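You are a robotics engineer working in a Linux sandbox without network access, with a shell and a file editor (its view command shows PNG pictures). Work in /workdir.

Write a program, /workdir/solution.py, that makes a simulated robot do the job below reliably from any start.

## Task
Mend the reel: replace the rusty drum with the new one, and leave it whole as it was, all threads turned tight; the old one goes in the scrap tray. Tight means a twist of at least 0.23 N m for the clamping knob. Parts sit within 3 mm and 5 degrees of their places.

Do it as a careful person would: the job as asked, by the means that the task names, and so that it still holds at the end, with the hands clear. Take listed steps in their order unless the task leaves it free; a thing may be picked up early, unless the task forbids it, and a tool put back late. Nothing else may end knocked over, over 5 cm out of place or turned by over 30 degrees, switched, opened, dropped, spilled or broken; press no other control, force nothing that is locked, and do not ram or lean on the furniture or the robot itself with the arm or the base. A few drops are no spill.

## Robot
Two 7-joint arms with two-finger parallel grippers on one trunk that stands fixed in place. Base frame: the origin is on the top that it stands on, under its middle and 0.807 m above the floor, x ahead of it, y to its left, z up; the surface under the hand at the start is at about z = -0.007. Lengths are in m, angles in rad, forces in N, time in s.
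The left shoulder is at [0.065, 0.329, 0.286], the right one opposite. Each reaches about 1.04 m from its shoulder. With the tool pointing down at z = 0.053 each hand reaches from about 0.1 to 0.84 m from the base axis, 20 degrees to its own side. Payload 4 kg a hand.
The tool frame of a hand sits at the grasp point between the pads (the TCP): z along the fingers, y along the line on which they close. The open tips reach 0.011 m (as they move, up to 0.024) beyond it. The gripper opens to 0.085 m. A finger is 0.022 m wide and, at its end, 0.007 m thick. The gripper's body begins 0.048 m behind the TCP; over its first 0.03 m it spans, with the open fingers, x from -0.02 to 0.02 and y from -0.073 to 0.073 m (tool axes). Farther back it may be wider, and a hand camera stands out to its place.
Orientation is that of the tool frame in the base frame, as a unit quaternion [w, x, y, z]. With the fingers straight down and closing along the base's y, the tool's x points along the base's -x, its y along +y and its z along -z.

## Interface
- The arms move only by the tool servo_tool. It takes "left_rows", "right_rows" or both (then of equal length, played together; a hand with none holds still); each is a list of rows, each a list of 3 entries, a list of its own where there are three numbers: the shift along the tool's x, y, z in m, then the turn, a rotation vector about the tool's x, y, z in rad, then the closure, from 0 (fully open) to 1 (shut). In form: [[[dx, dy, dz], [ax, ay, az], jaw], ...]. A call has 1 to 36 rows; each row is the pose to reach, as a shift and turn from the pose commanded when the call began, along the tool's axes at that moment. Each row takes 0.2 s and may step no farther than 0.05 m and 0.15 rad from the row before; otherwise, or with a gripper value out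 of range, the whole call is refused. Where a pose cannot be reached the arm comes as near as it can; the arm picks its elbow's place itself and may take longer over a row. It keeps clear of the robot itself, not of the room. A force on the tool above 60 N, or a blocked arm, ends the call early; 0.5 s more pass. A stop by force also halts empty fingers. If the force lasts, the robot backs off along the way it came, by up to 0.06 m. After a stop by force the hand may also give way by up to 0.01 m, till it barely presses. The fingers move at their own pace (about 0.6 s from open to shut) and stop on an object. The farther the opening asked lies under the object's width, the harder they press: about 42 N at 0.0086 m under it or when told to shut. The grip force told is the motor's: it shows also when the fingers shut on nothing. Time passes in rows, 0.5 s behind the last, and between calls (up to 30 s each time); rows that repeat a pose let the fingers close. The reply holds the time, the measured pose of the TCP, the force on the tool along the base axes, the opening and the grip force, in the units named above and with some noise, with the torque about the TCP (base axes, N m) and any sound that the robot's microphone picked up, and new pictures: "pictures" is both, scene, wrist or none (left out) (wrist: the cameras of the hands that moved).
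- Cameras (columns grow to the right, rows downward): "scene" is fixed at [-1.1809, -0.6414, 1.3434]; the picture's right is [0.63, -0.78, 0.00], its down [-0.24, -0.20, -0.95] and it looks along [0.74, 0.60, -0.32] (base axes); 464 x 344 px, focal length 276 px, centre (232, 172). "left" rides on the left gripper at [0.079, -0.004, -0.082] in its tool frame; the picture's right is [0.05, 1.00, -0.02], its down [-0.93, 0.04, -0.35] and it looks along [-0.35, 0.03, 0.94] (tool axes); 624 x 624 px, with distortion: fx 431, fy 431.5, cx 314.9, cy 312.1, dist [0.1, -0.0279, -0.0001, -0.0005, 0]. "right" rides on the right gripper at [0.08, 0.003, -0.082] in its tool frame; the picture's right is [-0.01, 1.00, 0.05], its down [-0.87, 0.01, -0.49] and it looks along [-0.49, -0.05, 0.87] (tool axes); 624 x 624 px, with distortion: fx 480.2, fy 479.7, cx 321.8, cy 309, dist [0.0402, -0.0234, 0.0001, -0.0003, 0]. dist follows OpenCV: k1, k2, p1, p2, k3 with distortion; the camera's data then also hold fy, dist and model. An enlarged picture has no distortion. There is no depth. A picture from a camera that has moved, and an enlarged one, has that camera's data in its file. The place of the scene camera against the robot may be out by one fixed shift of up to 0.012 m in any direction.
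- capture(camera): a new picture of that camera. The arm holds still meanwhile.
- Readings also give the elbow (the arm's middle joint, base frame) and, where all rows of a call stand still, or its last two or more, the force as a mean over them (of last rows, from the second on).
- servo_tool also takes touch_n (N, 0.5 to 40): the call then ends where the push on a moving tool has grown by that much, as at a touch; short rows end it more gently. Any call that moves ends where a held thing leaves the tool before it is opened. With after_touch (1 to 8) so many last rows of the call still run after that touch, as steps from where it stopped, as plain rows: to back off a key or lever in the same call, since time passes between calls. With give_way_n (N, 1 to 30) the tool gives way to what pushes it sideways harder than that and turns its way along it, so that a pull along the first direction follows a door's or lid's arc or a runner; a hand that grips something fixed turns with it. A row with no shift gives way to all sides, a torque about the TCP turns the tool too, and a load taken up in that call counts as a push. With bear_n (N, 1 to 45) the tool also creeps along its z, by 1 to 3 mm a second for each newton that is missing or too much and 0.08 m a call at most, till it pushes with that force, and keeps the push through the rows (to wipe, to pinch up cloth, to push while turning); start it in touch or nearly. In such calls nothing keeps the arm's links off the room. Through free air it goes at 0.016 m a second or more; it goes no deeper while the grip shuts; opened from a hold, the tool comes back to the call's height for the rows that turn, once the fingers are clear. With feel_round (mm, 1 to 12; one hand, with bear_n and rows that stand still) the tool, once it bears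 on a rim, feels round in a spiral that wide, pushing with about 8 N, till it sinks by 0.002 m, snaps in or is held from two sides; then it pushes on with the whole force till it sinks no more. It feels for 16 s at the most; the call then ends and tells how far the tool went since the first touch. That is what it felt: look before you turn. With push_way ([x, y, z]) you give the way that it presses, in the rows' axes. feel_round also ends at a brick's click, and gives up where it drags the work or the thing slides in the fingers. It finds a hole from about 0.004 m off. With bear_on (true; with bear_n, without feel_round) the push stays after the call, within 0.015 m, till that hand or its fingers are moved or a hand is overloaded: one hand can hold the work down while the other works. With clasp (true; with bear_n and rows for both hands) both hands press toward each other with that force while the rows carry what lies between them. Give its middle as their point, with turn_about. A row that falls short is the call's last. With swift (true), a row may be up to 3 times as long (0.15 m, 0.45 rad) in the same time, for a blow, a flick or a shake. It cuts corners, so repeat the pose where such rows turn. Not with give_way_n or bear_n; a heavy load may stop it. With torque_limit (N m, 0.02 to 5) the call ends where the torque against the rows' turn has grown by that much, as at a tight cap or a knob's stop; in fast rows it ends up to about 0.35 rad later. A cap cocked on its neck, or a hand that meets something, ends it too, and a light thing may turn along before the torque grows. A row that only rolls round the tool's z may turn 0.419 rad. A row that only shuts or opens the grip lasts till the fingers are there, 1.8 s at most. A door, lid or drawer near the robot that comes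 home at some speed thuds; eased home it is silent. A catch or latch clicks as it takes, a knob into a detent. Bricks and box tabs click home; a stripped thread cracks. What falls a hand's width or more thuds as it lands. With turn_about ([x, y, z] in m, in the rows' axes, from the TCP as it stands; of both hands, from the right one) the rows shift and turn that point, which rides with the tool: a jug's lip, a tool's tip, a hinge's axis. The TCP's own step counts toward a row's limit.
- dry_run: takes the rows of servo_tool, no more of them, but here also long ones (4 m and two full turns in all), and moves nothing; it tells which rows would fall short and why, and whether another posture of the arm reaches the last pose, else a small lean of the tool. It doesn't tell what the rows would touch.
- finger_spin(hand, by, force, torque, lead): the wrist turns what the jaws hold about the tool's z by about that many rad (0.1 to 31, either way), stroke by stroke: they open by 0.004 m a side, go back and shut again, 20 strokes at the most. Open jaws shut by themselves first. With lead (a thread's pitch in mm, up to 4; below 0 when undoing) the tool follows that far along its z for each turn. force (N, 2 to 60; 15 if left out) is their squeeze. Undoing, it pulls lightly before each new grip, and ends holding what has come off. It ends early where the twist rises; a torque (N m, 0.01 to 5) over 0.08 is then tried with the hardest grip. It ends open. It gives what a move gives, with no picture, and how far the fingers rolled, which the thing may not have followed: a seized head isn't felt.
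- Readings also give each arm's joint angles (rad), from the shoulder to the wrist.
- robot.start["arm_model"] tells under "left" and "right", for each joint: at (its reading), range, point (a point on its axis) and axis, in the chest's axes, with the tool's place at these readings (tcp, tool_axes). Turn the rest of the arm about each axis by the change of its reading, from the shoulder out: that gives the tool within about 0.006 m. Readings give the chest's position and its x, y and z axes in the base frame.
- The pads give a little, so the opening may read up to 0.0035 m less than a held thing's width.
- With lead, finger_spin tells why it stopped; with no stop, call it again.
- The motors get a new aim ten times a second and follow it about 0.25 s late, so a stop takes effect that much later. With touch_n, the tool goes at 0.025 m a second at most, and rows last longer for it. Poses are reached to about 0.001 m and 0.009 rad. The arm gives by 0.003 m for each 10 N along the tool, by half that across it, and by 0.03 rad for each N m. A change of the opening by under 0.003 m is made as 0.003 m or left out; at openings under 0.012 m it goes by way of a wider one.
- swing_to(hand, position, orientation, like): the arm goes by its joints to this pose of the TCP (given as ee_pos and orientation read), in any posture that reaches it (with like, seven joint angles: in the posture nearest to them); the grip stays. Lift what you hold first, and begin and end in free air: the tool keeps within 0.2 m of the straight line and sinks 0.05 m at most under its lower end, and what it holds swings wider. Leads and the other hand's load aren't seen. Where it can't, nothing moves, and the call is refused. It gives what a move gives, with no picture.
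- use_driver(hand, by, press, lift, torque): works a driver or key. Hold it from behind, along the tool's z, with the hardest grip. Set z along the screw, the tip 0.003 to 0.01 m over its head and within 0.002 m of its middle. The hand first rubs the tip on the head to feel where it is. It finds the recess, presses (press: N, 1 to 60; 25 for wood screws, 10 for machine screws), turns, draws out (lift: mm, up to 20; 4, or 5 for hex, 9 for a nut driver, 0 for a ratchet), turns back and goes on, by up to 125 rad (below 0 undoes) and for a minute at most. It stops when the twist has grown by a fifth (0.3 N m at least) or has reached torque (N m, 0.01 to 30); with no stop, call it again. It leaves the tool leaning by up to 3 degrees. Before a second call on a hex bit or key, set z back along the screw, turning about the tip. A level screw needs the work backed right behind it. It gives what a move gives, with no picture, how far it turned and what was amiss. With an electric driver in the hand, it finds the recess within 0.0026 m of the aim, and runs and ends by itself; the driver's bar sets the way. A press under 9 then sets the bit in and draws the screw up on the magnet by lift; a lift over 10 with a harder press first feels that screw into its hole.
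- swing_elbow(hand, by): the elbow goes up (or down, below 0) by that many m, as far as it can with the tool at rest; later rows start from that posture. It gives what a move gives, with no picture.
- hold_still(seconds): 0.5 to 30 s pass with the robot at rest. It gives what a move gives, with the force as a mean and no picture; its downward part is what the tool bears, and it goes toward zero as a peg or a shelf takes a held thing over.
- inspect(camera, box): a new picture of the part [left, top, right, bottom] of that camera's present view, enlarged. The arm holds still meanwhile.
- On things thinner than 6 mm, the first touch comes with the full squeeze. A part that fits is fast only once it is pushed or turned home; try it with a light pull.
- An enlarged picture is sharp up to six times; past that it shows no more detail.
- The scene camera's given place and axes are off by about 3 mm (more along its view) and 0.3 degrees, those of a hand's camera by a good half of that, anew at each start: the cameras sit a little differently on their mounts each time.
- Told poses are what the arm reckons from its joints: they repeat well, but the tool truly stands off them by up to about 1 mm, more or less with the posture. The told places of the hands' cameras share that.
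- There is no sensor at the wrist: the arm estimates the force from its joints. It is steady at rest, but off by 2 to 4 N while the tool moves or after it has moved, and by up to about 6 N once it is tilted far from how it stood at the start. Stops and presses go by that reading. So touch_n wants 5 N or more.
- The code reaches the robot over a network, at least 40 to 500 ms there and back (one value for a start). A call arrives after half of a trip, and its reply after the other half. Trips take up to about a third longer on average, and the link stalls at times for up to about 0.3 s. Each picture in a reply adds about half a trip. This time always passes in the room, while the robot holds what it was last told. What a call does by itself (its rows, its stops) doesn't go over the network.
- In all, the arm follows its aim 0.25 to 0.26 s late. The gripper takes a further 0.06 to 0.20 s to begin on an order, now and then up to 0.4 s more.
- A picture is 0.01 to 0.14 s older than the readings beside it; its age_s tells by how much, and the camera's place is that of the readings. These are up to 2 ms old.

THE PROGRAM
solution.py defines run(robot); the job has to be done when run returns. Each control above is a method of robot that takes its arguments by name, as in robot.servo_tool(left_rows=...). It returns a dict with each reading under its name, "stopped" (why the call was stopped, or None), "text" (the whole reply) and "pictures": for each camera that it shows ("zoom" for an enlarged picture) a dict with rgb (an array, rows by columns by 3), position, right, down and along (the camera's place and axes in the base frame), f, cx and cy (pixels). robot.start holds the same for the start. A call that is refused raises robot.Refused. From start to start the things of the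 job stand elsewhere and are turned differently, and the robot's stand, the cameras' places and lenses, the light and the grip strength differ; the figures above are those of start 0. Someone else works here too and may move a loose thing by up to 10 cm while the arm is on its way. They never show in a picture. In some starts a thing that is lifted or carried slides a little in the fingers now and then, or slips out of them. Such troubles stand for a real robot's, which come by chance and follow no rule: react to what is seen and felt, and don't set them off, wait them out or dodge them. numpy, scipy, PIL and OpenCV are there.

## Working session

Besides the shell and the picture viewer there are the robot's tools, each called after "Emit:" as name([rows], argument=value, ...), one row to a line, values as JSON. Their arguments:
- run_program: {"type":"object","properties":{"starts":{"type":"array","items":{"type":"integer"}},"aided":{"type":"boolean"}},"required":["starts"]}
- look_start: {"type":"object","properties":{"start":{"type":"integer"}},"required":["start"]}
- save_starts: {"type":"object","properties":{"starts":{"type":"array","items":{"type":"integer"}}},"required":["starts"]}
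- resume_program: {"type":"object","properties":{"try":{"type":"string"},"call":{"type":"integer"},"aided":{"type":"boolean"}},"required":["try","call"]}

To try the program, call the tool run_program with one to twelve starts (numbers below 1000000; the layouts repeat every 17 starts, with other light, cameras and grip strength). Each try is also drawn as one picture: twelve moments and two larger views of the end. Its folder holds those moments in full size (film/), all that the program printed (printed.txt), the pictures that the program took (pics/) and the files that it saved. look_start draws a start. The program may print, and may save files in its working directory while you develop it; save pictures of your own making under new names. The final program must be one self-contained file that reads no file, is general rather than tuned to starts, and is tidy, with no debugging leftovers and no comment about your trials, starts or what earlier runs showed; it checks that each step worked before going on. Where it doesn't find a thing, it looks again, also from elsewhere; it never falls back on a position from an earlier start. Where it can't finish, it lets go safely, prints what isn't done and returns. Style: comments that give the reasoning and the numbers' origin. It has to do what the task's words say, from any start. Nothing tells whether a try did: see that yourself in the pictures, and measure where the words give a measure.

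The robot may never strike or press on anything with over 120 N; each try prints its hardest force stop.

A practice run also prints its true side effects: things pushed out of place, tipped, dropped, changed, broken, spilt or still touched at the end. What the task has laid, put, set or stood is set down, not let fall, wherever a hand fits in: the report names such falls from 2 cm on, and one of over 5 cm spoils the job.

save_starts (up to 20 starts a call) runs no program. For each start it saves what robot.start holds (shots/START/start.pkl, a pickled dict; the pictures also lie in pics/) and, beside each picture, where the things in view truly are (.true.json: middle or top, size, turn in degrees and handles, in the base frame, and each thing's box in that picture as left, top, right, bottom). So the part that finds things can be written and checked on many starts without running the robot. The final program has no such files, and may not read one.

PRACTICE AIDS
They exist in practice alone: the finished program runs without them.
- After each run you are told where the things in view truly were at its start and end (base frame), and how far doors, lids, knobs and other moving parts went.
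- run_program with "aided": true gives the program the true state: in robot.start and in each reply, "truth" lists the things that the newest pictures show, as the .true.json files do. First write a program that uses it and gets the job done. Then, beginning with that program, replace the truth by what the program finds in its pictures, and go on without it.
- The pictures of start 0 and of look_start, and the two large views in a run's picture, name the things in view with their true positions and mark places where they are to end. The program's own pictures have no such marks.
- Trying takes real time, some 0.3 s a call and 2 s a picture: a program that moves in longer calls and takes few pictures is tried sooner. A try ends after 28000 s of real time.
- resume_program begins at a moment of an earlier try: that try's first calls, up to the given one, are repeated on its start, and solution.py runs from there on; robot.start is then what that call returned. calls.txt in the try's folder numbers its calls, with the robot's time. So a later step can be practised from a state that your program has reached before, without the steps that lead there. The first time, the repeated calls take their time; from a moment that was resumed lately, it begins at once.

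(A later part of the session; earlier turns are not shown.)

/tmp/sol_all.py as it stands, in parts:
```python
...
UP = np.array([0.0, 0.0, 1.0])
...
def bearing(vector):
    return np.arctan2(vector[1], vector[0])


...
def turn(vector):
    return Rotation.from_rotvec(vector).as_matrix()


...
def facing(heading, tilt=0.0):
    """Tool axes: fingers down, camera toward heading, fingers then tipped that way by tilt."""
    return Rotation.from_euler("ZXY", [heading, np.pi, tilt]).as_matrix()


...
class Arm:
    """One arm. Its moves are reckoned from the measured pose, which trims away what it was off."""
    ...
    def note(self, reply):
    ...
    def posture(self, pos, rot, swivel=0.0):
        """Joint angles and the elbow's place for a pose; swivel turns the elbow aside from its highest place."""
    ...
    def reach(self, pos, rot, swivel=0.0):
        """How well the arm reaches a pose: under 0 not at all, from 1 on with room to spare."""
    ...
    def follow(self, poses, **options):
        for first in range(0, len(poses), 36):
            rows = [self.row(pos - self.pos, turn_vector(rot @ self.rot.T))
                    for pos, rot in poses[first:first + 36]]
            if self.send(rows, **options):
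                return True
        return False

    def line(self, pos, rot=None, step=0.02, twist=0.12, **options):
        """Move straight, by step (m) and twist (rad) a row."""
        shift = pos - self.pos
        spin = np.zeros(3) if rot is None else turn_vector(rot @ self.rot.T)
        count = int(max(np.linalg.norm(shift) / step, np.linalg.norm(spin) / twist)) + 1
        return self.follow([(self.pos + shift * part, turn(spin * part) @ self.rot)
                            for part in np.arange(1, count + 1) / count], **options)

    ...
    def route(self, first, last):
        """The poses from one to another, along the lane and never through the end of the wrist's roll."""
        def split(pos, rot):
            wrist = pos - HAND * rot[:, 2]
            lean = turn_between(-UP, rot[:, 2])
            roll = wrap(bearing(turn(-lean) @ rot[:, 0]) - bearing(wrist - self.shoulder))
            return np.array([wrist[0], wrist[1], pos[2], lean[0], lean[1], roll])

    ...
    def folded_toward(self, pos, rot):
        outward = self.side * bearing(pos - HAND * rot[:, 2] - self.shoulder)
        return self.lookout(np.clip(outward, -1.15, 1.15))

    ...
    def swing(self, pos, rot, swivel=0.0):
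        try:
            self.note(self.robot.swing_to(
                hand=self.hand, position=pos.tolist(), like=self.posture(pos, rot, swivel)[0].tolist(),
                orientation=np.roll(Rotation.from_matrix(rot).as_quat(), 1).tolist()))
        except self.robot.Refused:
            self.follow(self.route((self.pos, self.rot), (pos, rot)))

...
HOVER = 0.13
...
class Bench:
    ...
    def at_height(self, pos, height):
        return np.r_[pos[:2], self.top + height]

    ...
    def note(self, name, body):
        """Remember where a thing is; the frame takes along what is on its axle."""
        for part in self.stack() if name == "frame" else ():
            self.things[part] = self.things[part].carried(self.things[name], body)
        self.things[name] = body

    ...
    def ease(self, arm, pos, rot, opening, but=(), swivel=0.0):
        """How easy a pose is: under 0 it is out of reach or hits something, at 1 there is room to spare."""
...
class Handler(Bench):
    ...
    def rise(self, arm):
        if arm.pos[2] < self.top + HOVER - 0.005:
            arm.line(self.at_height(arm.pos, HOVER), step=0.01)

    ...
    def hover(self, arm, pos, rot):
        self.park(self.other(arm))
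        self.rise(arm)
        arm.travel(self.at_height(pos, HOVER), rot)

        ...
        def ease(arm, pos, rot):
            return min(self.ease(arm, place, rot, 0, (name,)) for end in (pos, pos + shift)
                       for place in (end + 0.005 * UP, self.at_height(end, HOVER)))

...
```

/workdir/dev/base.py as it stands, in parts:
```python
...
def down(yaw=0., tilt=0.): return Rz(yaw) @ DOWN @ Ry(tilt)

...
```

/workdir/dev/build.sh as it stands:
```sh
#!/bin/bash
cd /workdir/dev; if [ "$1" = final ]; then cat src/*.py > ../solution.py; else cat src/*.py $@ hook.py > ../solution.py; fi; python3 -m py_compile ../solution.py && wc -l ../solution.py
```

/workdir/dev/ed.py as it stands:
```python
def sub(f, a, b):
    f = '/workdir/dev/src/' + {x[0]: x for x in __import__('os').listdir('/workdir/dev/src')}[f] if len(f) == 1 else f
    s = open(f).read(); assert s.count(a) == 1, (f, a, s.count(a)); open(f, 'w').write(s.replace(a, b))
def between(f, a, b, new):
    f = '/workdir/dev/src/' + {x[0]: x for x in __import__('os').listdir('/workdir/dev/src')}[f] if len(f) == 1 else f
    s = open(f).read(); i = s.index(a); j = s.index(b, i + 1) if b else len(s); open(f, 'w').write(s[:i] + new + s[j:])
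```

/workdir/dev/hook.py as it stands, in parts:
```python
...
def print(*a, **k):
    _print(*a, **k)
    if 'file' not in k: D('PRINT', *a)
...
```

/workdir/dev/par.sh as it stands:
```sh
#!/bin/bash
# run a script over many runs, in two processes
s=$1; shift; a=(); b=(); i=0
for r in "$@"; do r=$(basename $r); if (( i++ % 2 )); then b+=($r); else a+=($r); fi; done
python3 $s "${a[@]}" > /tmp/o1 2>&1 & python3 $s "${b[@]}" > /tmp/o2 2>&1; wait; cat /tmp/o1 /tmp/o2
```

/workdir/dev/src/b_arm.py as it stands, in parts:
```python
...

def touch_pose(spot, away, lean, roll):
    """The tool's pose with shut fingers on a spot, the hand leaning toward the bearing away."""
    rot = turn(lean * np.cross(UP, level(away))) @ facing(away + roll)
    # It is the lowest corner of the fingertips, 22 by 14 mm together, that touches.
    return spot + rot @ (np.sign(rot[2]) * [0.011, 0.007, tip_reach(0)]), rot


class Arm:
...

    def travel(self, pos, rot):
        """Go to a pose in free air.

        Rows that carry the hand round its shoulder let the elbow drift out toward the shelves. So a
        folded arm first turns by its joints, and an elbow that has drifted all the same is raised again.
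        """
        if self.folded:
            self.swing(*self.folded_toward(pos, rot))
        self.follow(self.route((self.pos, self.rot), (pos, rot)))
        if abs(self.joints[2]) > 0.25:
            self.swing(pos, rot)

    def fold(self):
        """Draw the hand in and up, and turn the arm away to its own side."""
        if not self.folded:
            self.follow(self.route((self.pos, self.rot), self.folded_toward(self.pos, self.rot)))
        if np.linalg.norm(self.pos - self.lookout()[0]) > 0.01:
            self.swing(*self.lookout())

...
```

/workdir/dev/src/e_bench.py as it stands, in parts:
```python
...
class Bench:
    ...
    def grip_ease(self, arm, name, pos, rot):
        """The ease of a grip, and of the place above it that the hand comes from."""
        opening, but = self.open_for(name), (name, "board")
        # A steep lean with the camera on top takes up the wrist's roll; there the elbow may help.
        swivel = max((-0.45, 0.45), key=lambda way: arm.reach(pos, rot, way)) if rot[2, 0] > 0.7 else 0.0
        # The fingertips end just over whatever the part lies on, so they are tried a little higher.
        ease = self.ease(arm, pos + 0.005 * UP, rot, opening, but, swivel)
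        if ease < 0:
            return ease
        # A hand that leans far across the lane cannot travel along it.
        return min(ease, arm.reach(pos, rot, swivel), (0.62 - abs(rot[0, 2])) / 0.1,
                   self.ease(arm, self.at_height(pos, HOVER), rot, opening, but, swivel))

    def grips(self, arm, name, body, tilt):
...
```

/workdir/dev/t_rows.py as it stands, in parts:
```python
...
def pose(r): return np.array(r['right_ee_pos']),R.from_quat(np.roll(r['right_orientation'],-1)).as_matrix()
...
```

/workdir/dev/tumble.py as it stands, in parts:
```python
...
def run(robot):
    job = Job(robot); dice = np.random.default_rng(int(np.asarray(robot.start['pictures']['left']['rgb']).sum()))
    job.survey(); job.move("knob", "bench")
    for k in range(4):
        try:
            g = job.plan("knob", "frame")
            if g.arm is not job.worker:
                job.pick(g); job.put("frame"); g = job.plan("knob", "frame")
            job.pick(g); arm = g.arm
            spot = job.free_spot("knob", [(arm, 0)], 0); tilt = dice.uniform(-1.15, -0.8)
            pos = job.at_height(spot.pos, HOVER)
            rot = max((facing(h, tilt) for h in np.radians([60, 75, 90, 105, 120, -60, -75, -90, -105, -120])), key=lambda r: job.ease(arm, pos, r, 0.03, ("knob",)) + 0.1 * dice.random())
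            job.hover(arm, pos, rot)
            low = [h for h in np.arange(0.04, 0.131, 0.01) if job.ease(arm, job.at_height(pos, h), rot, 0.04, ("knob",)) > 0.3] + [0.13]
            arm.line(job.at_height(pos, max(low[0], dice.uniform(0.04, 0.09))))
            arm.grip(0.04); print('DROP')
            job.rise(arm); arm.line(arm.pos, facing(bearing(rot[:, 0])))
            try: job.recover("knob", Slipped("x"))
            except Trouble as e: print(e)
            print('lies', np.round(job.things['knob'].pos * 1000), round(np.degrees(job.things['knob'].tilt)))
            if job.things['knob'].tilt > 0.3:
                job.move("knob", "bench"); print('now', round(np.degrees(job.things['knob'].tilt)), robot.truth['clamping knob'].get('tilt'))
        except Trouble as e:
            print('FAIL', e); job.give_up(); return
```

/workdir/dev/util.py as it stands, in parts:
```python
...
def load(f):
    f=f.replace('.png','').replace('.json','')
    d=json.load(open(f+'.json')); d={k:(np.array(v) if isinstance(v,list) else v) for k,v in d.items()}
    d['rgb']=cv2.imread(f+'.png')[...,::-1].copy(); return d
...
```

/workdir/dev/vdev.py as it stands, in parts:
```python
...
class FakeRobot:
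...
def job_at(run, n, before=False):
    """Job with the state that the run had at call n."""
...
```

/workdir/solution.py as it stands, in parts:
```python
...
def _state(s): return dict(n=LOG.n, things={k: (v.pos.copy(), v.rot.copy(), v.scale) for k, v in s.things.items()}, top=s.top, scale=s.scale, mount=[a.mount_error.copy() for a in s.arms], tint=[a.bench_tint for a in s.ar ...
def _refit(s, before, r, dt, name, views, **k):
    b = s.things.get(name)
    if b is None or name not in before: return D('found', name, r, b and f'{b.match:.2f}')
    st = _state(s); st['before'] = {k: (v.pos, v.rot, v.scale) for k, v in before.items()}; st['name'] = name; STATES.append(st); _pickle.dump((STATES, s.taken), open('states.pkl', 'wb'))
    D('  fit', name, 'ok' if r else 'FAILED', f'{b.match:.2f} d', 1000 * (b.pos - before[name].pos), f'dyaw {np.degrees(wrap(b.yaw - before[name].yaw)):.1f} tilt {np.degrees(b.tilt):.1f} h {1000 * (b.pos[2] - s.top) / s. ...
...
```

Emit:
run_program(starts=[70,71,75,76,78,80], aided=true)

```text
start 70: the program ran to its end; ended at 471 s after 178 calls; force stops 0; side effects: none; picture: runs/034_start70/film.png
truly, at the start (base frame, m): reel frame middle [0.199, -0.031, 0.031], turned -97.0 degrees; new drum middle [0.335, -0.355, 0.011], turned -67.0 degrees; strap spool middle [0.199, -0.031, 0.031], turned -97.0 degrees; side plate middle [0.199, -0.031, 0.049], turned -97.0 degrees; clamping knob middle [0.199, -0.031, 0.06], turned 113.0 degrees; reel scrap top [0.207, 0.227, 0.001], turned -102.0 degrees; reel leaflet middle [0.587, -0.042, 0.264], turned -87.0 degrees; reel parts board middle [0.344, -0.349, 0.005], turned -76.0 degrees; postage label printer print button middle [0.563, -0.405, 0.092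], slid to -0.0 (shut 0.0, open 0.002); leaflet riser middle [0.568, -0.043, 0.064], turned -87.0 degrees; label roll lid middle [0.64, -0.373, 0.095], turned to -0.0 degrees (shut 0.0, open 100.0); postage label printer middle [0.593, -0.376, 0.043], turned -87.0 degrees; scrap tray middle [0.207, 0.227, 0.011], turned -102.0 degrees; postage label printer plug middle [0.752, -0.446, 0.165], turned -87.0 degrees; punch lever middle [0.578, 0.429, 0.283], turned to -0.0 degrees (shut 0.0, open 60.0); alkaline battery middle [0.03, -0.205, 0.003], turned -26.0 degrees
truly, at the end (base frame, m): 
truly, parts that move: postage label printer print button slides from 0 (shut) to 2 (open) mm: -0 at the start, -0 to -0 on the way, -0 at the end; label roll lid turns from 0 (shut) to 100 (open) degrees: -0 at the start, -0 to -0 on the way, -0 at the end; punch lever turns from 0 (shut) to 60 (open) degrees: -0 at the start, -0 to -0 on the way, -0 at the end; punch waste drawer slides from 0 (shut) to 120 (open) mm: 0 at the start, 0 to 0 on the way, 0 at the end; postal scale tare button slides from 0 (shut) to 2 (open) mm: -0 at the start, -0 to -0 on the way, -0 at the end; calculator clear key slides from 0 (shut) to 2 (open) mm: -0 at the start, -0 to -0 on the way, -0 at the end; calculator one key slides from 0 (shut) to 2 (open) mm: -0 at the start, -0 to -0 on the way, -0 at the end; calculator four key slides from 0 (shut) to 2 (open) mm: -0 at the start, -0 to -0 on the way, -0 at the end
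DROP
Traceback (most recent call last):
  File "solution.py", line 1638, in run
    try: _run(LOG)
         ~~~~^^^^^
  File "solution.py", line 1604, in run
    try: job.recover("knob", Slipped("x"))
         ~~~~~~~~~~~^^^^^^^^^^^^^^^^^^^^^^
  File "solution.py", line 1342, in recover
    self.hunt(name, view)
    ~~~~~~~~~^^^^^^^^^^^^
  File "solution.py", line 1048, in hunt
    if self.search(name, views, 1.4 * SEEN):
       ~~~~~~~~~~~^^^^^^^^^^^^^^^^^^^^^^^^^
  File "solution.py", line 1661, in g
    r = f(self, *a, **k); after(self, before, r, _time.process_time() - t0, *a, **k); return r
                          ~~~~~^^^^^^^^^^^^^^^^^^^^^^^^^^^^^^^^^^^^^^^^^^^^^^^^^^^^^
TypeError: _refit() takes 6 positional arguments but 7 were given

calls 178 pictures 23

start 71: the program ran to its end; ended at 532 s after 186 calls; force stops 0; side effects: none; picture: runs/034_start71/film.png
truly, at the start (base frame, m): reel frame middle [0.393, 0.246, 0.03], turned -98.0 degrees; new drum middle [0.245, -0.011, 0.011], turned 14.0 degrees; strap spool middle [0.393, 0.246, 0.031], turned -98.0 degrees; side plate middle [0.393, 0.246, 0.049], turned -98.0 degrees; reel scrap top [0.326, 0.498, 0.0], turned -97.0 degrees; punch lever middle [0.67, 0.654, 0.275], turned to -0.0 degrees (shut 0.0, open 60.0); reel parts board middle [0.261, -0.043, 0.004], turned -94.0 degrees; postage label printer print button middle [0.542, -0.17, 0.088], slid to -0.0 (shut 0.0, open 0.002); reel leaflet middle [0.602, 0.219, 0.263], turned -93.0 degrees; scrap tray middle [0.326, 0.498, 0.01], turned -97.0 degrees; punch waste drawer middle [0.577, 0.661, 0.007], slid to 0.0 (shut 0.0, open 0.117); leaflet riser middle [0.583, 0.22, 0.063], turned -93.0 degrees; label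 roll lid middle [0.619, -0.15, 0.092], turned to -0.0 degrees (shut 0.0, open 100.0); postage label printer middle [0.574, -0.146, 0.041], turned -95.0 degrees; punch pins middle [0.68, 0.653, 0.07], slid to -0.0 (shut 0.0, open 0.015); heavy hole punch middle [0.613, 0.658, 0.046], turned -95.0 degrees
truly, at the end (base frame, m): reel frame middle [0.394, 0.245, 0.03], turned -98.0 degrees; new drum middle [0.245, -0.011, 0.011], turned 14.0 degrees; strap spool middle [0.394, 0.245, 0.031], turned -98.0 degrees; side plate middle [0.394, 0.245, 0.049], turned -98.0 degrees; clamping knob middle [0.219, 0.453, 0.004], turned 161.0 degrees; rusty drum middle [0.394, 0.245, 0.007], turned -98.0 degrees; reel scrap top [0.327, 0.498, 0.0], turned -97.0 degrees; scrap tray middle [0.327, 0.498, 0.01], turned -97.0 degrees; reel parts board middle [0.261, -0.043, 0.004], turned -94.0 degrees; leaflet riser middle [0.583, 0.22, 0.063], turned -93.0 degrees; sticky tape middle [-0.001, 0.468, 0.005], turned -129.0 degrees; reel leaflet middle [0.602, 0.219, 0.263], turned -93.0 degrees; top left bench drawer middle [0.245, 0.572, -0.152], slid to 0.0 (shut 0.0, open 0.45)
truly, parts that move: punch lever turns from 0 (shut) to 60 (open) degrees: -0 at the start, -0 to -0 on the way, -0 at the end; postage label printer print button slides from 0 (shut) to 2 (open) mm: -0 at the start, -0 to -0 on the way, -0 at the end; punch waste drawer slides from 0 (shut) to 117 (open) mm: 0 at the start, 0 to 0 on the way, 0 at the end; label roll lid turns from 0 (shut) to 100 (open) degrees: -0 at the start, -0 to -0 on the way, -0 at the end; punch pins slides from 0 (shut) to 15 (open) mm: -0 at the start, -0 to -0 on the way, -0 at the end; top left bench drawer slides from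 0 (shut) to 450 (open) mm: 0 at the start, 0 to 0 on the way, 0 at the end; postal scale tare button slides from 0 (shut) to 2 (open) mm: -0 at the start, -0 to -0 on the way, -0 at the end; calculator one key slides from 0 (shut) to 2 (open) mm: -0 at the start, -0 to -0 on the way, -0 at the end
DROP
Traceback (most recent call last):
  File "solution.py", line 1638, in run
    try: _run(LOG)
         ~~~~^^^^^
  File "solution.py", line 1604, in run
    try: job.recover("knob", Slipped("x"))
         ~~~~~~~~~~~^^^^^^^^^^^^^^^^^^^^^^
  File "solution.py", line 1342, in recover
    self.hunt(name, view)
    ~~~~~~~~~^^^^^^^^^^^^
  File "solution.py", line 1048, in hunt
    if self.search(name, views, 1.4 * SEEN):
       ~~~~~~~~~~~^^^^^^^^^^^^^^^^^^^^^^^^^
  File "solution.py", line 1661, in g
    r = f(self, *a, **k); after(self, before, r, _time.process_time() - t0, *a, **k); return r
                          ~~~~~^^^^^^^^^^^^^^^^^^^^^^^^^^^^^^^^^^^^^^^^^^^^^^^^^^^^^
TypeError: _refit() takes 6 positional arguments but 7 were given

calls 186 pictures 23

start 75: the program ran to its end; ended at 596 s after 198 calls; force stops 0; side effects: none; picture: runs/034_start75/film.png
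truly, at the start (base frame, m): reel frame middle [0.272, 0.27, 0.029], turned -95.0 degrees; new drum middle [0.221, -0.056, 0.009], turned 120.0 degrees; strap spool middle [0.272, 0.27, 0.03], turned -95.0 degrees; side plate middle [0.272, 0.27, 0.049], turned -95.0 degrees; clamping knob middle [0.272, 0.27, 0.059], turned -95.0 degrees; reel scrap top [0.325, 0.513, -0.002], turned -90.0 degrees; reel leaflet middle [0.598, 0.175, 0.261], turned -98.0 degrees; leaflet riser middle [0.58, 0.177, 0.061], turned -98.0 degrees; reel parts board middle [0.293, -0.09, 0.003], turned -96.0 degrees; scrap tray middle [0.325, 0.513, 0.008], turned -90.0 degrees; punch lever middle [0.696, 0.639, 0.267], turned to -0.0 degrees (shut 0.0, open 60.0); label roll lid middle [0.636, -0.164, 0.087], turned to -0.0 degrees (shut 0.0, open 100.0); postage label printer middle [0.592, -0.16, 0.038], turned -95.0 degrees; punch waste drawer middle [0.606, 0.648, 0.005], slid to 0.0 (shut 0.0, open 0.114); punch pins middle [0.707, 0.638, 0.067], slid to -0.0 (shut 0.0, open 0.015); heavy hole punch middle [0.641, 0.644, 0.043], turned -95.0 degrees
truly, at the end (base frame, m): reel frame middle [0.273, 0.268, 0.029], turned -94.0 degrees; new drum middle [0.221, -0.056, 0.009], turned 120.0 degrees; strap spool middle [0.273, 0.268, 0.03], turned -94.0 degrees; side plate middle [0.272, 0.268, 0.049], turned -94.0 degrees; clamping knob middle [0.388, 0.173, 0.003], turned -128.0 degrees; reel scrap top [0.325, 0.513, -0.002], turned -90.0 degrees; calculator minus key middle [0.2, -0.583, 0.011], slid to -0.0 (shut 0.0, open 0.002); calculator three key middle [0.2, -0.553, 0.011], slid to -0.0 (shut 0.0, open 0.002); calculator plus key middle [0.171, -0.582, 0.008], slid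 to -0.0 (shut 0.0, open 0.002); calculator equals key middle [0.171, -0.552, 0.008], slid to -0.0 (shut 0.0, open 0.002); calculator times key middle [0.229, -0.584, 0.014], slid to -0.0 (shut 0.0, open 0.002); calculator six key middle [0.229, -0.554, 0.014], slid to -0.0 (shut 0.0, open 0.002); calculator two key middle [0.201, -0.523, 0.011], slid to -0.0 (shut 0.0, open 0.002); calculator zero key middle [0.172, -0.522, 0.008], slid to -0.0 (shut 0.0, open 0.002); calculator five key middle [0.23, -0.524, 0.014], slid to -0.0 (shut 0.0, open 0.002); calculator divide key middle [0.258, -0.584, 0.017], slid to -0.0 (shut 0.0, open 0.002)
truly, parts that move: punch lever turns from 0 (shut) to 60 (open) degrees: -0 at the start, -0 to -0 on the way, -0 at the end; label roll lid turns from 0 (shut) to 100 (open) degrees: -0 at the start, -0 to -0 on the way, -0 at the end; punch waste drawer slides from 0 (shut) to 114 (open) mm: 0 at the start, 0 to 0 on the way, 0 at the end; punch pins slides from 0 (shut) to 15 (open) mm: -0 at the start, -0 to -0 on the way, -0 at the end; top left bench drawer slides from 0 (shut) to 450 (open) mm: 0 at the start, 0 to 0 on the way, 0 at the end; postage label printer print button slides from 0 (shut) to 2 (open) mm: -0 at the start, -0 to -0 on the way, -0 at the end; postal scale tare button slides from 0 (shut) to 2 (open) mm: -0 at the start, -0 to -0 on the way, -0 at the end; calculator seven key slides from 0 (shut) to 2 (open) mm: -0 at the start, -0 to -0 on the way, -0 at the end
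  [184] ['the right upper arm leant on something, up to 83 N', 'stopped in row 21 (right hand): the arm was blocked (upper arm on something outside); the commanded pose is now the measured one']
FAIL the right arm was stopped: stopped in row 21 (right hand): the arm was blocked (upper arm on something outside); the commanded pose is now the measured one
  [185] ['the right upper arm leant on something, up to 93 N']
calls 198 pictures 25

start 76: the program ran to its end; ended at 522 s after 186 calls; force stops 0; side effects: none; picture: runs/034_start76/film.png
truly, at the start (base frame, m): reel frame middle [0.179, -0.03, 0.028], turned -88.0 degrees; new drum middle [0.217, -0.286, 0.008], turned -170.0 degrees; strap spool middle [0.179, -0.03, 0.028], turned -88.0 degrees; side plate middle [0.179, -0.03, 0.047], turned -88.0 degrees; clamping knob middle [0.179, -0.03, 0.057], turned -88.0 degrees; reel scrap top [0.299, 0.214, -0.003], turned -98.0 degrees; reel leaflet middle [0.561, -0.087, 0.26], turned -96.0 degrees; leaflet riser middle [0.542, -0.085, 0.06], turned -96.0 degrees; postage label printer print button middle [0.538, -0.454, 0.084], slid to -0.0 (shut 0.0, open 0.002); reel parts board middle [0.251, -0.334, 0.001], turned -78.0 degrees; label roll lid middle [0.614, -0.433, 0.087], turned to -0.0 degrees (shut 0.0, open 100.0); postage label printer middle [0.57, -0.43, 0.038], turned -94.0 degrees; scrap tray middle [0.299, 0.214, 0.006], turned -98.0 degrees; punch lever middle [0.655, 0.371, 0.265], turned to -0.0 degrees (shut 0.0, open 60.0); alkaline battery middle [0.053, -0.181, 0.018], turned 74.0 degrees
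truly, at the end (base frame, m): reel frame middle [0.179, -0.03, 0.028], turned -88.0 degrees; new drum middle [0.217, -0.286, 0.008], turned -170.0 degrees; strap spool middle [0.179, -0.03, 0.028], turned -88.0 degrees; side plate middle [0.179, -0.03, 0.047], turned -88.0 degrees; clamping knob middle [0.323, -0.148, 0.001], turned 122.0 degrees; reel scrap top [0.299, 0.214, -0.003], turned -98.0 degrees; leaflet riser middle [0.542, -0.085, 0.06], turned -96.0 degrees; reel leaflet middle [0.561, -0.087, 0.26], turned -96.0 degrees; reel parts board middle [0.251, -0.334, 0.001], turned -78.0 degrees; scrap tray middle [0.299, 0.214, 0.006], turned -98.0 degrees; alkaline battery middle [0.053, -0.181, 0.018], turned 74.0 degrees; sticky tape middle [0.069, 0.176, 0.002], turned -66.0 degrees; postage label printer print button middle [0.538, -0.454, 0.084], slid to -0.0 (shut 0.0, open 0.002)
truly, parts that move: postage label printer print button slides from 0 (shut) to 2 (open) mm: -0 at the start, -0 to -0 on the way, -0 at the end; label roll lid turns from 0 (shut) to 100 (open) degrees: -0 at the start, -0 to -0 on the way, -0 at the end; punch lever turns from 0 (shut) to 60 (open) degrees: -0 at the start, -0 to -0 on the way, -0 at the end; calculator one key slides from 0 (shut) to 2 (open) mm: -0 at the start, -0 to -0 on the way, -0 at the end; calculator clear key slides from 0 (shut) to 2 (open) mm: -0 at the start, -0 to -0 on the way, -0 at the end; calculator two key slides from 0 (shut) to 2 (open) mm: -0 at the start, -0 to -0 on the way, -0 at the end; calculator five key slides from 0 (shut) to 2 (open) mm: -0 at the start, -0 to -0 on the way, -0 at the end; calculator zero key slides from 0 (shut) to 2 (open) mm: -0 at the start, -0 to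 -0 on the way, -0 at the end
DROP
Traceback (most recent call last):
  File "solution.py", line 1638, in run
    try: _run(LOG)
         ~~~~^^^^^
  File "solution.py", line 1604, in run
    try: job.recover("knob", Slipped("x"))
         ~~~~~~~~~~~^^^^^^^^^^^^^^^^^^^^^^
  File "solution.py", line 1342, in recover
    self.hunt(name, view)
    ~~~~~~~~~^^^^^^^^^^^^
  File "solution.py", line 1048, in hunt
    if self.search(name, views, 1.4 * SEEN):
       ~~~~~~~~~~~^^^^^^^^^^^^^^^^^^^^^^^^^
  File "solution.py", line 1661, in g
    r = f(self, *a, **k); after(self, before, r, _time.process_time() - t0, *a, **k); return r
                          ~~~~~^^^^^^^^^^^^^^^^^^^^^^^^^^^^^^^^^^^^^^^^^^^^^^^^^^^^^
TypeError: _refit() takes 6 positional arguments but 7 were given

calls 186 pictures 23

start 78: the program ran to its end; ended at 509 s after 185 calls; force stops 0; side effects: none; picture: runs/034_start78/film.png
truly, at the start (base frame, m): reel frame middle [0.308, 0.295, 0.027], turned -118.0 degrees; new drum middle [0.345, 0.146, 0.007], turned 0.0 degrees; strap spool middle [0.308, 0.295, 0.028], turned -118.0 degrees; side plate middle [0.308, 0.295, 0.046], turned -118.0 degrees; clamping knob middle [0.308, 0.295, 0.058], turned 68.0 degrees; punch lever middle [0.54, 0.737, 0.259], turned to -0.0 degrees (shut 0.0, open 60.0); reel leaflet middle [0.545, 0.29, 0.258], turned -85.0 degrees; postage label printer print button middle [0.562, -0.098, 0.087], slid to -0.0 (shut 0.0, open 0.002); reel parts board middle [0.302, 0.033, 0.0], turned -89.0 degrees; leaflet riser middle [0.526, 0.288, 0.058], turned -85.0 degrees; label roll lid middle [0.638, -0.062, 0.091], turned to -0.0 degrees (shut 0.0, open 100.0); postage label printer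 middle [0.591, -0.067, 0.038], turned -84.0 degrees; scrap tray middle [0.182, 0.502, 0.005], turned -63.0 degrees; punch pins middle [0.55, 0.738, 0.062], slid to -0.0 (shut 0.0, open 0.014); punch waste drawer middle [0.451, 0.728, 0.002], slid to 0.0 (shut 0.0, open 0.112); heavy hole punch middle [0.485, 0.732, 0.039], turned -84.0 degrees
truly, at the end (base frame, m): reel frame middle [0.309, 0.295, 0.027], turned -118.0 degrees; new drum middle [0.345, 0.146, 0.007], turned 0.0 degrees; strap spool middle [0.309, 0.295, 0.028], turned -118.0 degrees; side plate middle [0.309, 0.295, 0.046], turned -118.0 degrees; clamping knob middle [0.133, 0.365, 0.006], turned 124.0 degrees; scrap tray middle [0.182, 0.503, 0.005], turned -63.0 degrees; sticky tape middle [-0.019, 0.425, 0.0], turned -94.0 degrees; alkaline battery middle [0.078, 0.121, 0.016], turned -109.0 degrees; leaflet riser middle [0.526, 0.288, 0.058], turned -85.0 degrees; reel leaflet middle [0.545, 0.29, 0.258], turned -85.0 degrees; reel parts board middle [0.302, 0.033, 0.0], turned -89.0 degrees; top left bench drawer middle [0.139, 0.581, -0.157], slid to 0.0 (shut 0.0, open 0.45); punch waste drawer middle [0.451, 0.728, 0.002], slid to 0.0 (shut 0.0, open 0.112)
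truly, parts that move: punch lever turns from 0 (shut) to 60 (open) degrees: -0 at the start, -0 to -0 on the way, -0 at the end; postage label printer print button slides from 0 (shut) to 2 (open) mm: -0 at the start, -0 to -0 on the way, -0 at the end; label roll lid turns from 0 (shut) to 100 (open) degrees: -0 at the start, -0 to -0 on the way, -0 at the end; punch pins slides from 0 (shut) to 14 (open) mm: -0 at the start, -0 to -0 on the way, -0 at the end; punch waste drawer slides from 0 (shut) to 112 (open) mm: 0 at the start, 0 to 0 on the way, 0 at the end; postal scale tare button slides from 0 (shut) to 2 (open) mm: -0 at the start, -0 to -0 on the way, -0 at the end; calculator seven key slides from 0 (shut) to 2 (open) mm: -0 at the start, -0 to -0 on the way, -0 at the end; calculator four key slides from 0 (shut) to 2 (open) mm: -0 at the start, -0 to -0 on the way, -0 at the end
  [182] ['heard: thud']
DROP
Traceback (most recent call last):
  File "solution.py", line 1638, in run
    try: _run(LOG)
         ~~~~^^^^^
  File "solution.py", line 1604, in run
    try: job.recover("knob", Slipped("x"))
         ~~~~~~~~~~~^^^^^^^^^^^^^^^^^^^^^^
  File "solution.py", line 1342, in recover
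    self.hunt(name, view)
    ~~~~~~~~~^^^^^^^^^^^^
  File "solution.py", line 1048, in hunt
    if self.search(name, views, 1.4 * SEEN):
       ~~~~~~~~~~~^^^^^^^^^^^^^^^^^^^^^^^^^
  File "solution.py", line 1661, in g
    r = f(self, *a, **k); after(self, before, r, _time.process_time() - t0, *a, **k); return r
                          ~~~~~^^^^^^^^^^^^^^^^^^^^^^^^^^^^^^^^^^^^^^^^^^^^^^^^^^^^^
TypeError: _refit() takes 6 positional arguments but 7 were given

calls 185 pictures 23

start 80: the program ran to its end; ended at 470 s after 178 calls; force stops 0; side effects: none; picture: runs/034_start80/film.png
truly, at the start (base frame, m): reel frame middle [0.25, -0.054, 0.034], turned -55.0 degrees; new drum middle [0.25, -0.242, 0.015], turned -163.0 degrees; strap spool middle [0.25, -0.054, 0.035], turned -55.0 degrees; side plate middle [0.25, -0.054, 0.053], turned -55.0 degrees; clamping knob middle [0.25, -0.054, 0.064], turned -180.0 degrees; reel scrap top [0.239, 0.249, 0.004], turned -85.0 degrees; reel leaflet middle [0.552, -0.101, 0.267], turned -99.0 degrees; leaflet riser middle [0.534, -0.098, 0.067], turned -99.0 degrees; reel parts board middle [0.24, -0.32, 0.008], turned -105.0 degrees; punch lever middle [0.644, 0.327, 0.271], turned to -0.0 degrees (shut 0.0, open 60.0); postage label printer print button middle [0.491, -0.492, 0.09], slid to -0.0 (shut 0.0, open 0.002); scrap tray middle [0.239, 0.249, 0.015], turned -85.0 degrees; label roll lid middle [0.567, -0.475, 0.093], turned to -0.0 degrees (shut 0.0, open 100.0); alkaline battery middle [0.003, -0.184, 0.006], turned -51.0 degrees; postage label printer middle [0.523, -0.47, 0.044], turned -96.0 degrees
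truly, at the end (base frame, m): 
truly, parts that move: punch lever turns from 0 (shut) to 60 (open) degrees: -0 at the start, -0 to -0 on the way, -0 at the end; postage label printer print button slides from 0 (shut) to 2 (open) mm: -0 at the start, -0 to -0 on the way, -0 at the end; label roll lid turns from 0 (shut) to 100 (open) degrees: -0 at the start, -0 to -0 on the way, -0 at the end; punch waste drawer slides from 0 (shut) to 113 (open) mm: 0 at the start, 0 to 0 on the way, 0 at the end; calculator seven key slides from 0 (shut) to 2 (open) mm: -0 at the start, -0 to -0 on the way, -0 at the end; calculator four key slides from 0 (shut) to 2 (open) mm: -0 at the start, -0 to -0 on the way, -0 at the end; calculator one key slides from 0 (shut) to 2 (open) mm: -0 at the start, -0 to -0 on the way, -0 at the end; calculator clear key slides from 0 (shut) to 2 (open) mm: -0 at the start, -0 to -0 on the way, -0 at the end
DROP
Traceback (most recent call last):
  File "solution.py", line 1638, in run
    try: _run(LOG)
         ~~~~^^^^^
  File "solution.py", line 1604, in run
    try: job.recover("knob", Slipped("x"))
         ~~~~~~~~~~~^^^^^^^^^^^^^^^^^^^^^^
  File "solution.py", line 1342, in recover
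    self.hunt(name, view)
    ~~~~~~~~~^^^^^^^^^^^^
  File "solution.py", line 1048, in hunt
    if self.search(name, views, 1.4 * SEEN):
       ~~~~~~~~~~~^^^^^^^^^^^^^^^^^^^^^^^^^
  File "solution.py", line 1661, in g
    r = f(self, *a, **k); after(self, before, r, _time.process_time() - t0, *a, **k); return r
                          ~~~~~^^^^^^^^^^^^^^^^^^^^^^^^^^^^^^^^^^^^^^^^^^^^^^^^^^^^^
TypeError: _refit() takes 6 positional arguments but 7 were given

calls 178 pictures 23
```

```bash
cd /workdir/dev; sed -i 's/def _refit(s, before, r, dt, name, views, \*\*k)/def _refit(s, before, r, dt, name, views, *a, **k)/' hook.py; cat > /tmp/l.py <<'EOF'
import sys; sys.path.insert(0,'/workdir/dev')
from vdev import *
run='034_start75'; L=pickle.load(open(f'/workdir/runs/{run}/log.pkl','rb')); j=job_at(run,184)
print('riser',j.things['riser'].pos)
for r in L:
    if 181<=r['call'][0]<=187: print(r['call'][:2],len(r['call'][2].get('right_rows',[])),np.array(r['right_ee_pos']),'elbow',np.array(r['right_elbow']),np.round(r['right_joint angles'],2))
a=j.arms[1]; a.note([r for r in L if r['call'][0]==183][0]); rows=[r for r in L if r['call'][0]==184][0]['call'][2]['right_rows']
for i,row in enumerate(rows):
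    if i%3==0 or i==len(rows)-1:
        pos=a.pos+a.rot@row[0]; rot=a.rot@turn(row[1]); q,e=a.posture(pos,rot); print(i+1,pos.round(2),rot[:,2].round(2),q.round(2),e.round(2),round(j.ease(a,pos,rot,.03,('knob',)),2))
EOF
python3 /tmp/l.py; for s in 70 71 76 78 80; do python3 - <<EOF
import pickle
L=pickle.load(open('/workdir/runs/034_start$s/log.pkl','rb'))
print($s,[(x['centre'],x.get('tilt')) for x in L[-1].get('truth') or [] if 'knob' in x['name']], 'max|j3|', max(abs(r[h+'_joint angles'][2]) for r in L[-9:] for h in ('left','right')))
EOF
done
```

```text
riser [ 0.506   0.19   -0.0068]
(181, 'servo_tool') 21 [0.3872 0.1721 0.0209] elbow [ 0.259  -0.043   0.5199] [ 0.98  0.98 -0.03  1.24  0.03  0.92  0.29]
(182, 'servo_tool') 2 [0.387  0.1721 0.0225] elbow [ 0.2591 -0.0427  0.5208] [ 0.98  0.98 -0.03  1.24  0.03  0.93  0.29]
(183, 'servo_tool') 11 [0.3872 0.1726 0.1224] elbow [ 0.2411 -0.072   0.564 ] [ 0.98  0.85 -0.04  1.16  0.03  1.14  0.29]
(184, 'servo_tool') 29 [0.2778 0.1969 0.1271] elbow [ 0.3959 -0.251   0.5261] [ 0.26  0.98 -1.08  2.09 -0.74 -0.38 -0.51]
(185, 'servo_tool') 20 [0.3878 0.1719 0.1246] elbow [ 0.2368 -0.071   0.5672] [ 0.99  0.84 -0.01  1.17  0.02  1.13  0.3 ]
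(186, 'servo_tool') 1 [0.3879 0.1719 0.125 ] elbow [ 0.2368 -0.071   0.5672] [ 0.99  0.84 -0.02  1.16  0.02  1.13  0.3 ]
(187, 'servo_tool') 1 [0.388  0.1724 0.1265] elbow [ 0.2388 -0.073   0.567 ] [ 0.98  0.84 -0.02  1.16  0.02  1.14  0.31]
1 [0.36 0.18 0.12] [ 0.    0.05 -1.  ] [ 1.02  0.79 -0.    1.27 -0.03  1.04  0.22] [ 0.22 -0.07  0.58] 1
4 [0.29 0.18 0.12] [ 0.    0.19 -0.98] [ 1.11  0.66 -0.    1.56 -0.13  0.74 -0.04] [ 0.18 -0.1   0.62] 1
7 [0.28 0.19 0.12] [ 0.    0.32 -0.95] [ 1.09  0.62 -0.    1.69 -0.28  0.56 -0.19] [ 0.17 -0.11  0.63] 1
10 [0.28 0.2  0.12] [ 0.    0.43 -0.9 ] [ 1.06  0.6  -0.    1.8  -0.57  0.4  -0.19] [ 0.18 -0.12  0.63] 1
13 [0.28 0.2  0.12] [ 0.    0.54 -0.84] [ 1.02  0.59 -0.    1.91 -1.12  0.32  0.08] [ 0.18 -0.13  0.64] 1
16 [0.28 0.2  0.12] [ 0.    0.64 -0.77] [ 0.98  0.6  -0.    2.01 -1.76  0.37  0.44] [ 0.19 -0.13  0.63] 1
19 [0.28 0.2  0.12] [ 0.    0.72 -0.69] [ 0.94  0.63 -0.    2.1  -2.12  0.53  0.55] [ 0.21 -0.13  0.63] 1
22 [0.29 0.19 0.12] [ 0.   0.8 -0.6] [ 0.88  0.68 -0.    2.17 -2.26  0.72  0.44] [ 0.23 -0.13  0.61] 1
25 [0.33 0.18 0.12] [ 0.    0.85 -0.53] [ 0.75  0.76 -0.    2.13 -2.17  0.85  0.15] [ 0.27 -0.13  0.59] 1
28 [0.38 0.17 0.12] [ 0.    0.89 -0.46] [ 0.63  0.83 -0.    2.06 -2.07  0.96 -0.16] [ 0.31 -0.15  0.57] 0.99
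29 [0.39 0.17 0.12] [-0.    0.9  -0.43] [ 0.6   0.86 -0.    2.03 -2.04  0.99 -0.25] [ 0.32 -0.15  0.56] 0.32
70 [] max|j3| 0.339
71 [([0.219, 0.453, 0.004], 180)] max|j3| 0.588
76 [([0.323, -0.148, 0.001], 180)] max|j3| 0.099
78 [([0.133, 0.365, 0.006], 90)] max|j3| 0.653
80 [] max|j3| 0.236
```

```bash
cd /workdir/dev; cat > t_spin.py <<'EOF'
from vdev import *
out=[]
for f in sorted(glob.glob('/workdir/runs/03*/log.pkl')):
    L=pickle.load(open(f,'rb')); arms={h:Arm(FakeRobot(L[0]),h) for h in('left','right')}
    for p,r in zip(L,L[1:]):
        for h,a in arms.items():
            rows=r['call'][2].get(h+'_rows',[])
            if len(rows)<6: continue
            a.note(p); P=[(a.pos+a.rot@w[0],a.rot@turn(w[1])) for w in rows]
            if np.linalg.norm(P[-1][0]-a.pos)<0.01: continue
            q=np.array([a.posture(*x)[0] for x in P])
            out.append((np.abs(np.diff(q[:,4])).max(),np.abs(q[:,5]).min(),np.abs(q[:,6]).max(),max(np.arccos(-x[1][2,2].clip(-1,1)) for x in P),abs(r[h+'_joint angles'][2]-p[h+'_joint angles'][2]),*np.array(r[h+'_elbow'])[::2],f.split('/')[3],r['call'][0],'touch_n' in r['call'][2]))
A=np.array([o[:7] for o in out]); print(len(A))
for lo,hi in ((0,.03),(.03,.06),(.06,.1),(.1,.15),(.15,.25),(.25,9)):
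    m=(A[:,0]>=lo)&(A[:,0]<hi)
    if m.any(): print(lo,hi,m.sum(),np.percentile(A[m,4],[50,90,100]))
for o in sorted(out,key=lambda o:-o[4])[:14]: print(np.round(o[:7],2),o[7:])
EOF
python3 t_spin.py
```

```text
2394
0 0.03 2100 [0.021 0.225 1.405]
0.03 0.06 156 [0.0915 0.3245 0.731 ]
0.06 0.1 85 [0.073  0.3124 0.663 ]
0.1 0.15 44 [0.08   0.1662 0.35  ]
0.15 0.25 5 [0.488  0.8494 1.063 ]
0.25 9 4 [0.131  0.1633 0.169 ]
[0.   1.15 3.08 0.   1.4  0.01 0.67] ('031_start74', 2, False)
[0.   0.54 2.06 0.01 1.09 0.2  0.68] ('033_start83', 403, False)
[0.23 0.32 0.54 0.78 1.06 0.24 0.57] ('034_start75', 185, False)
[0.   0.54 1.18 0.   0.9  0.2  0.68] ('030_start51', 190, False)
[0.   0.75 2.5  0.01 0.88 0.01 0.64] ('030_start51', 32, False)
[0.   0.74 2.51 0.01 0.87 0.01 0.64] ('032_start85', 33, False)
[0.03 0.48 1.22 0.2  0.87 0.19 0.69] ('031_start70', 220, False)
[0.   0.66 2.04 0.   0.86 0.23 0.65] ('031_start79', 32, False)
[0.   0.64 2.13 0.   0.85 0.02 0.67] ('031_start70', 32, False)
[0.   0.68 2.23 0.   0.85 0.04 0.66] ('031_start77', 32, False)
[0.   0.69 2.53 0.   0.85 0.03 0.65] ('031_start72', 32, False)
[0.   1.17 2.98 0.   0.85 0.05 0.69] ('030_start56', 2, False)
[0.   0.68 2.53 0.   0.84 0.1  0.65] ('030_start56', 32, False)
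[0.   0.64 2.13 0.   0.84 0.02 0.67] ('034_start70', 32, False)
```

```bash
cd /workdir/dev; cat > /tmp/e.py <<'EOF'
import sys; sys.path.insert(0,'/workdir/dev')
from ed import *
sub('b','''    def travel(self, pos, rot):
''','''    def take_route(self, pos, rot):
        """Follow the route to a pose.

        Where a steep lean straightens the wrist, the forearm has to spin, and rows would swing the elbow
        far out instead. Such a route is gone by the joints, in short legs and 5 cm higher, as these may sag.
        """
        poses = [(self.pos, self.rot), *self.route((self.pos, self.rot), (pos, rot))]
        spin = np.abs(np.diff([self.posture(*pose)[0][4] for pose in poses])).max()
        if spin > 0.12 and (steep(self.rot) or steep(rot)):
            for place, axes in poses[2:-1:3]:
                self.swing(place + 0.05 * UP * (self.reach(place + 0.05 * UP, axes) > 0), axes)
            self.swing(pos, rot)
        else:
            self.follow(poses[1:])

    def travel(self, pos, rot):
''')
sub('b','''        self.follow(self.route((self.pos, self.rot), (pos, rot)))
        if abs(self.joints[2])''','''        self.take_route(pos, rot)
        if abs(self.joints[2])''')
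sub('b','self.follow(self.route((self.pos, self.rot), self.folded_toward(self.pos, self.rot)))','self.take_route(*self.folded_toward(self.pos, self.rot))')
sub('b','''def touch_pose(''','''def steep(rot):
    """Whether the hand leans by more than 0.6 rad, as no grip on an upright part needs to."""
    return -rot[2, 2] < np.cos(0.6)


def touch_pose(''')
sub('e','''        # A hand that leans far across the lane cannot travel along it.
        return min(ease, arm.reach(pos, rot, swivel), (0.62 - abs(rot[0, 2])) / 0.1,
                   self.ease(arm, self.at_height(pos, HOVER), rot, opening, but, swivel))
''','''        over = self.at_height(pos, HOVER)
        if steep(rot):
            # Such a hand has to lean along the lane, and its wrist must not straighten on the way down.
            flex = min(abs(arm.posture(place, rot)[0][5]) for place in (pos, over))
            ease = min(ease, (0.62 - abs(rot[0, 2])) / 0.1, (flex - 0.3) / 0.2)
        return min(ease, arm.reach(pos, rot, swivel), self.ease(arm, over, rot, opening, but, swivel))
''')
sub('tumble.py','job.rise(arm); arm.line(arm.pos, facing(bearing(rot[:, 0])))','job.hover(arm, arm.pos, facing(bearing(arm.pos - arm.shoulder)))')
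sub('tumble.py','key=lambda r: job.ease(arm, pos, r, 0.03, ("knob",))','key=lambda r: min(job.ease(arm, pos, r, 0.03, ("knob",)), (abs(arm.posture(pos - 0.08 * UP, r)[0][5]) - 0.4) / 0.2)')
EOF
python3 /tmp/e.py && ./build.sh tumble.py && ./par.sh t_top.py ../runs/031_start7[0-5]; for s in 70 71 75 76 78 80; do grep -E "put knob|PRINT DROP" ../runs/034_start$s/dbg.txt | cut -c1-70 | tr '\n' ' '; echo; done
```

```text
1704 ../solution.py
031_start70 l2.5(0.1) r0.9(0.2)  | r0.9(0.3)  | l2.5(0.1) r0.9(0.1)  | r-1.8(1.0) r0.9(0.1) 
031_start72 r2.5(0.1) l0.9(0.3)  | r-2.1(1.0) r0.9(0.3)  | r2.6(1.0) r2.5(0.1) l0.9(0.1)  | r0.9(0.1) 
031_start74 l2.5(0.1) r-0.3(1.0)  | r1.2(1.0) r0.9(0.1)  | r3.3(1.0) r2.5(0.1) l0.9(0.4)  | l0.9(0.4) 
031_start71 r2.5(0.8) l0.9(0.1)  | r-1.6(1.0) r0.9(1.0)  | r2.5(0.5) l0.9(0.2)  | l1.2(1.0) r0.9(0.9) 
031_start73 l2.5(0.1) r-0.3(1.0)  | l0.9(0.4)  | r2.5(0.6) l0.9(0.1)  | r1.1(1.0) r0.9(0.5) 
031_start75 l2.5(0.2) r0.9(0.3)  | CRAMP | r2.5(0.6) l0.9(0.2)  | l-1.6(0.6) r0.9(0.2) 
[165 t=446] put knob bench True [341.  21.  -4.] [174 t=465] PRINT DROP 
[172 t=499] put knob bench True [244. 260.  -5.] [182 t=525] PRINT DROP 
[177 t=536] put knob bench True [388. 173.  -6.] [196 t=584] put knob bench True [388. 173.  -7.] 
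[173 t=496] put knob bench True [323. -67.  -7.] [182 t=516] PRINT DROP 
[172 t=479] put knob bench True [204. 348.  -9.] [182 t=504] PRINT DROP 
[165 t=446] put knob bench True [357.  53.  -1.] [174 t=463] PRINT DROP 
```

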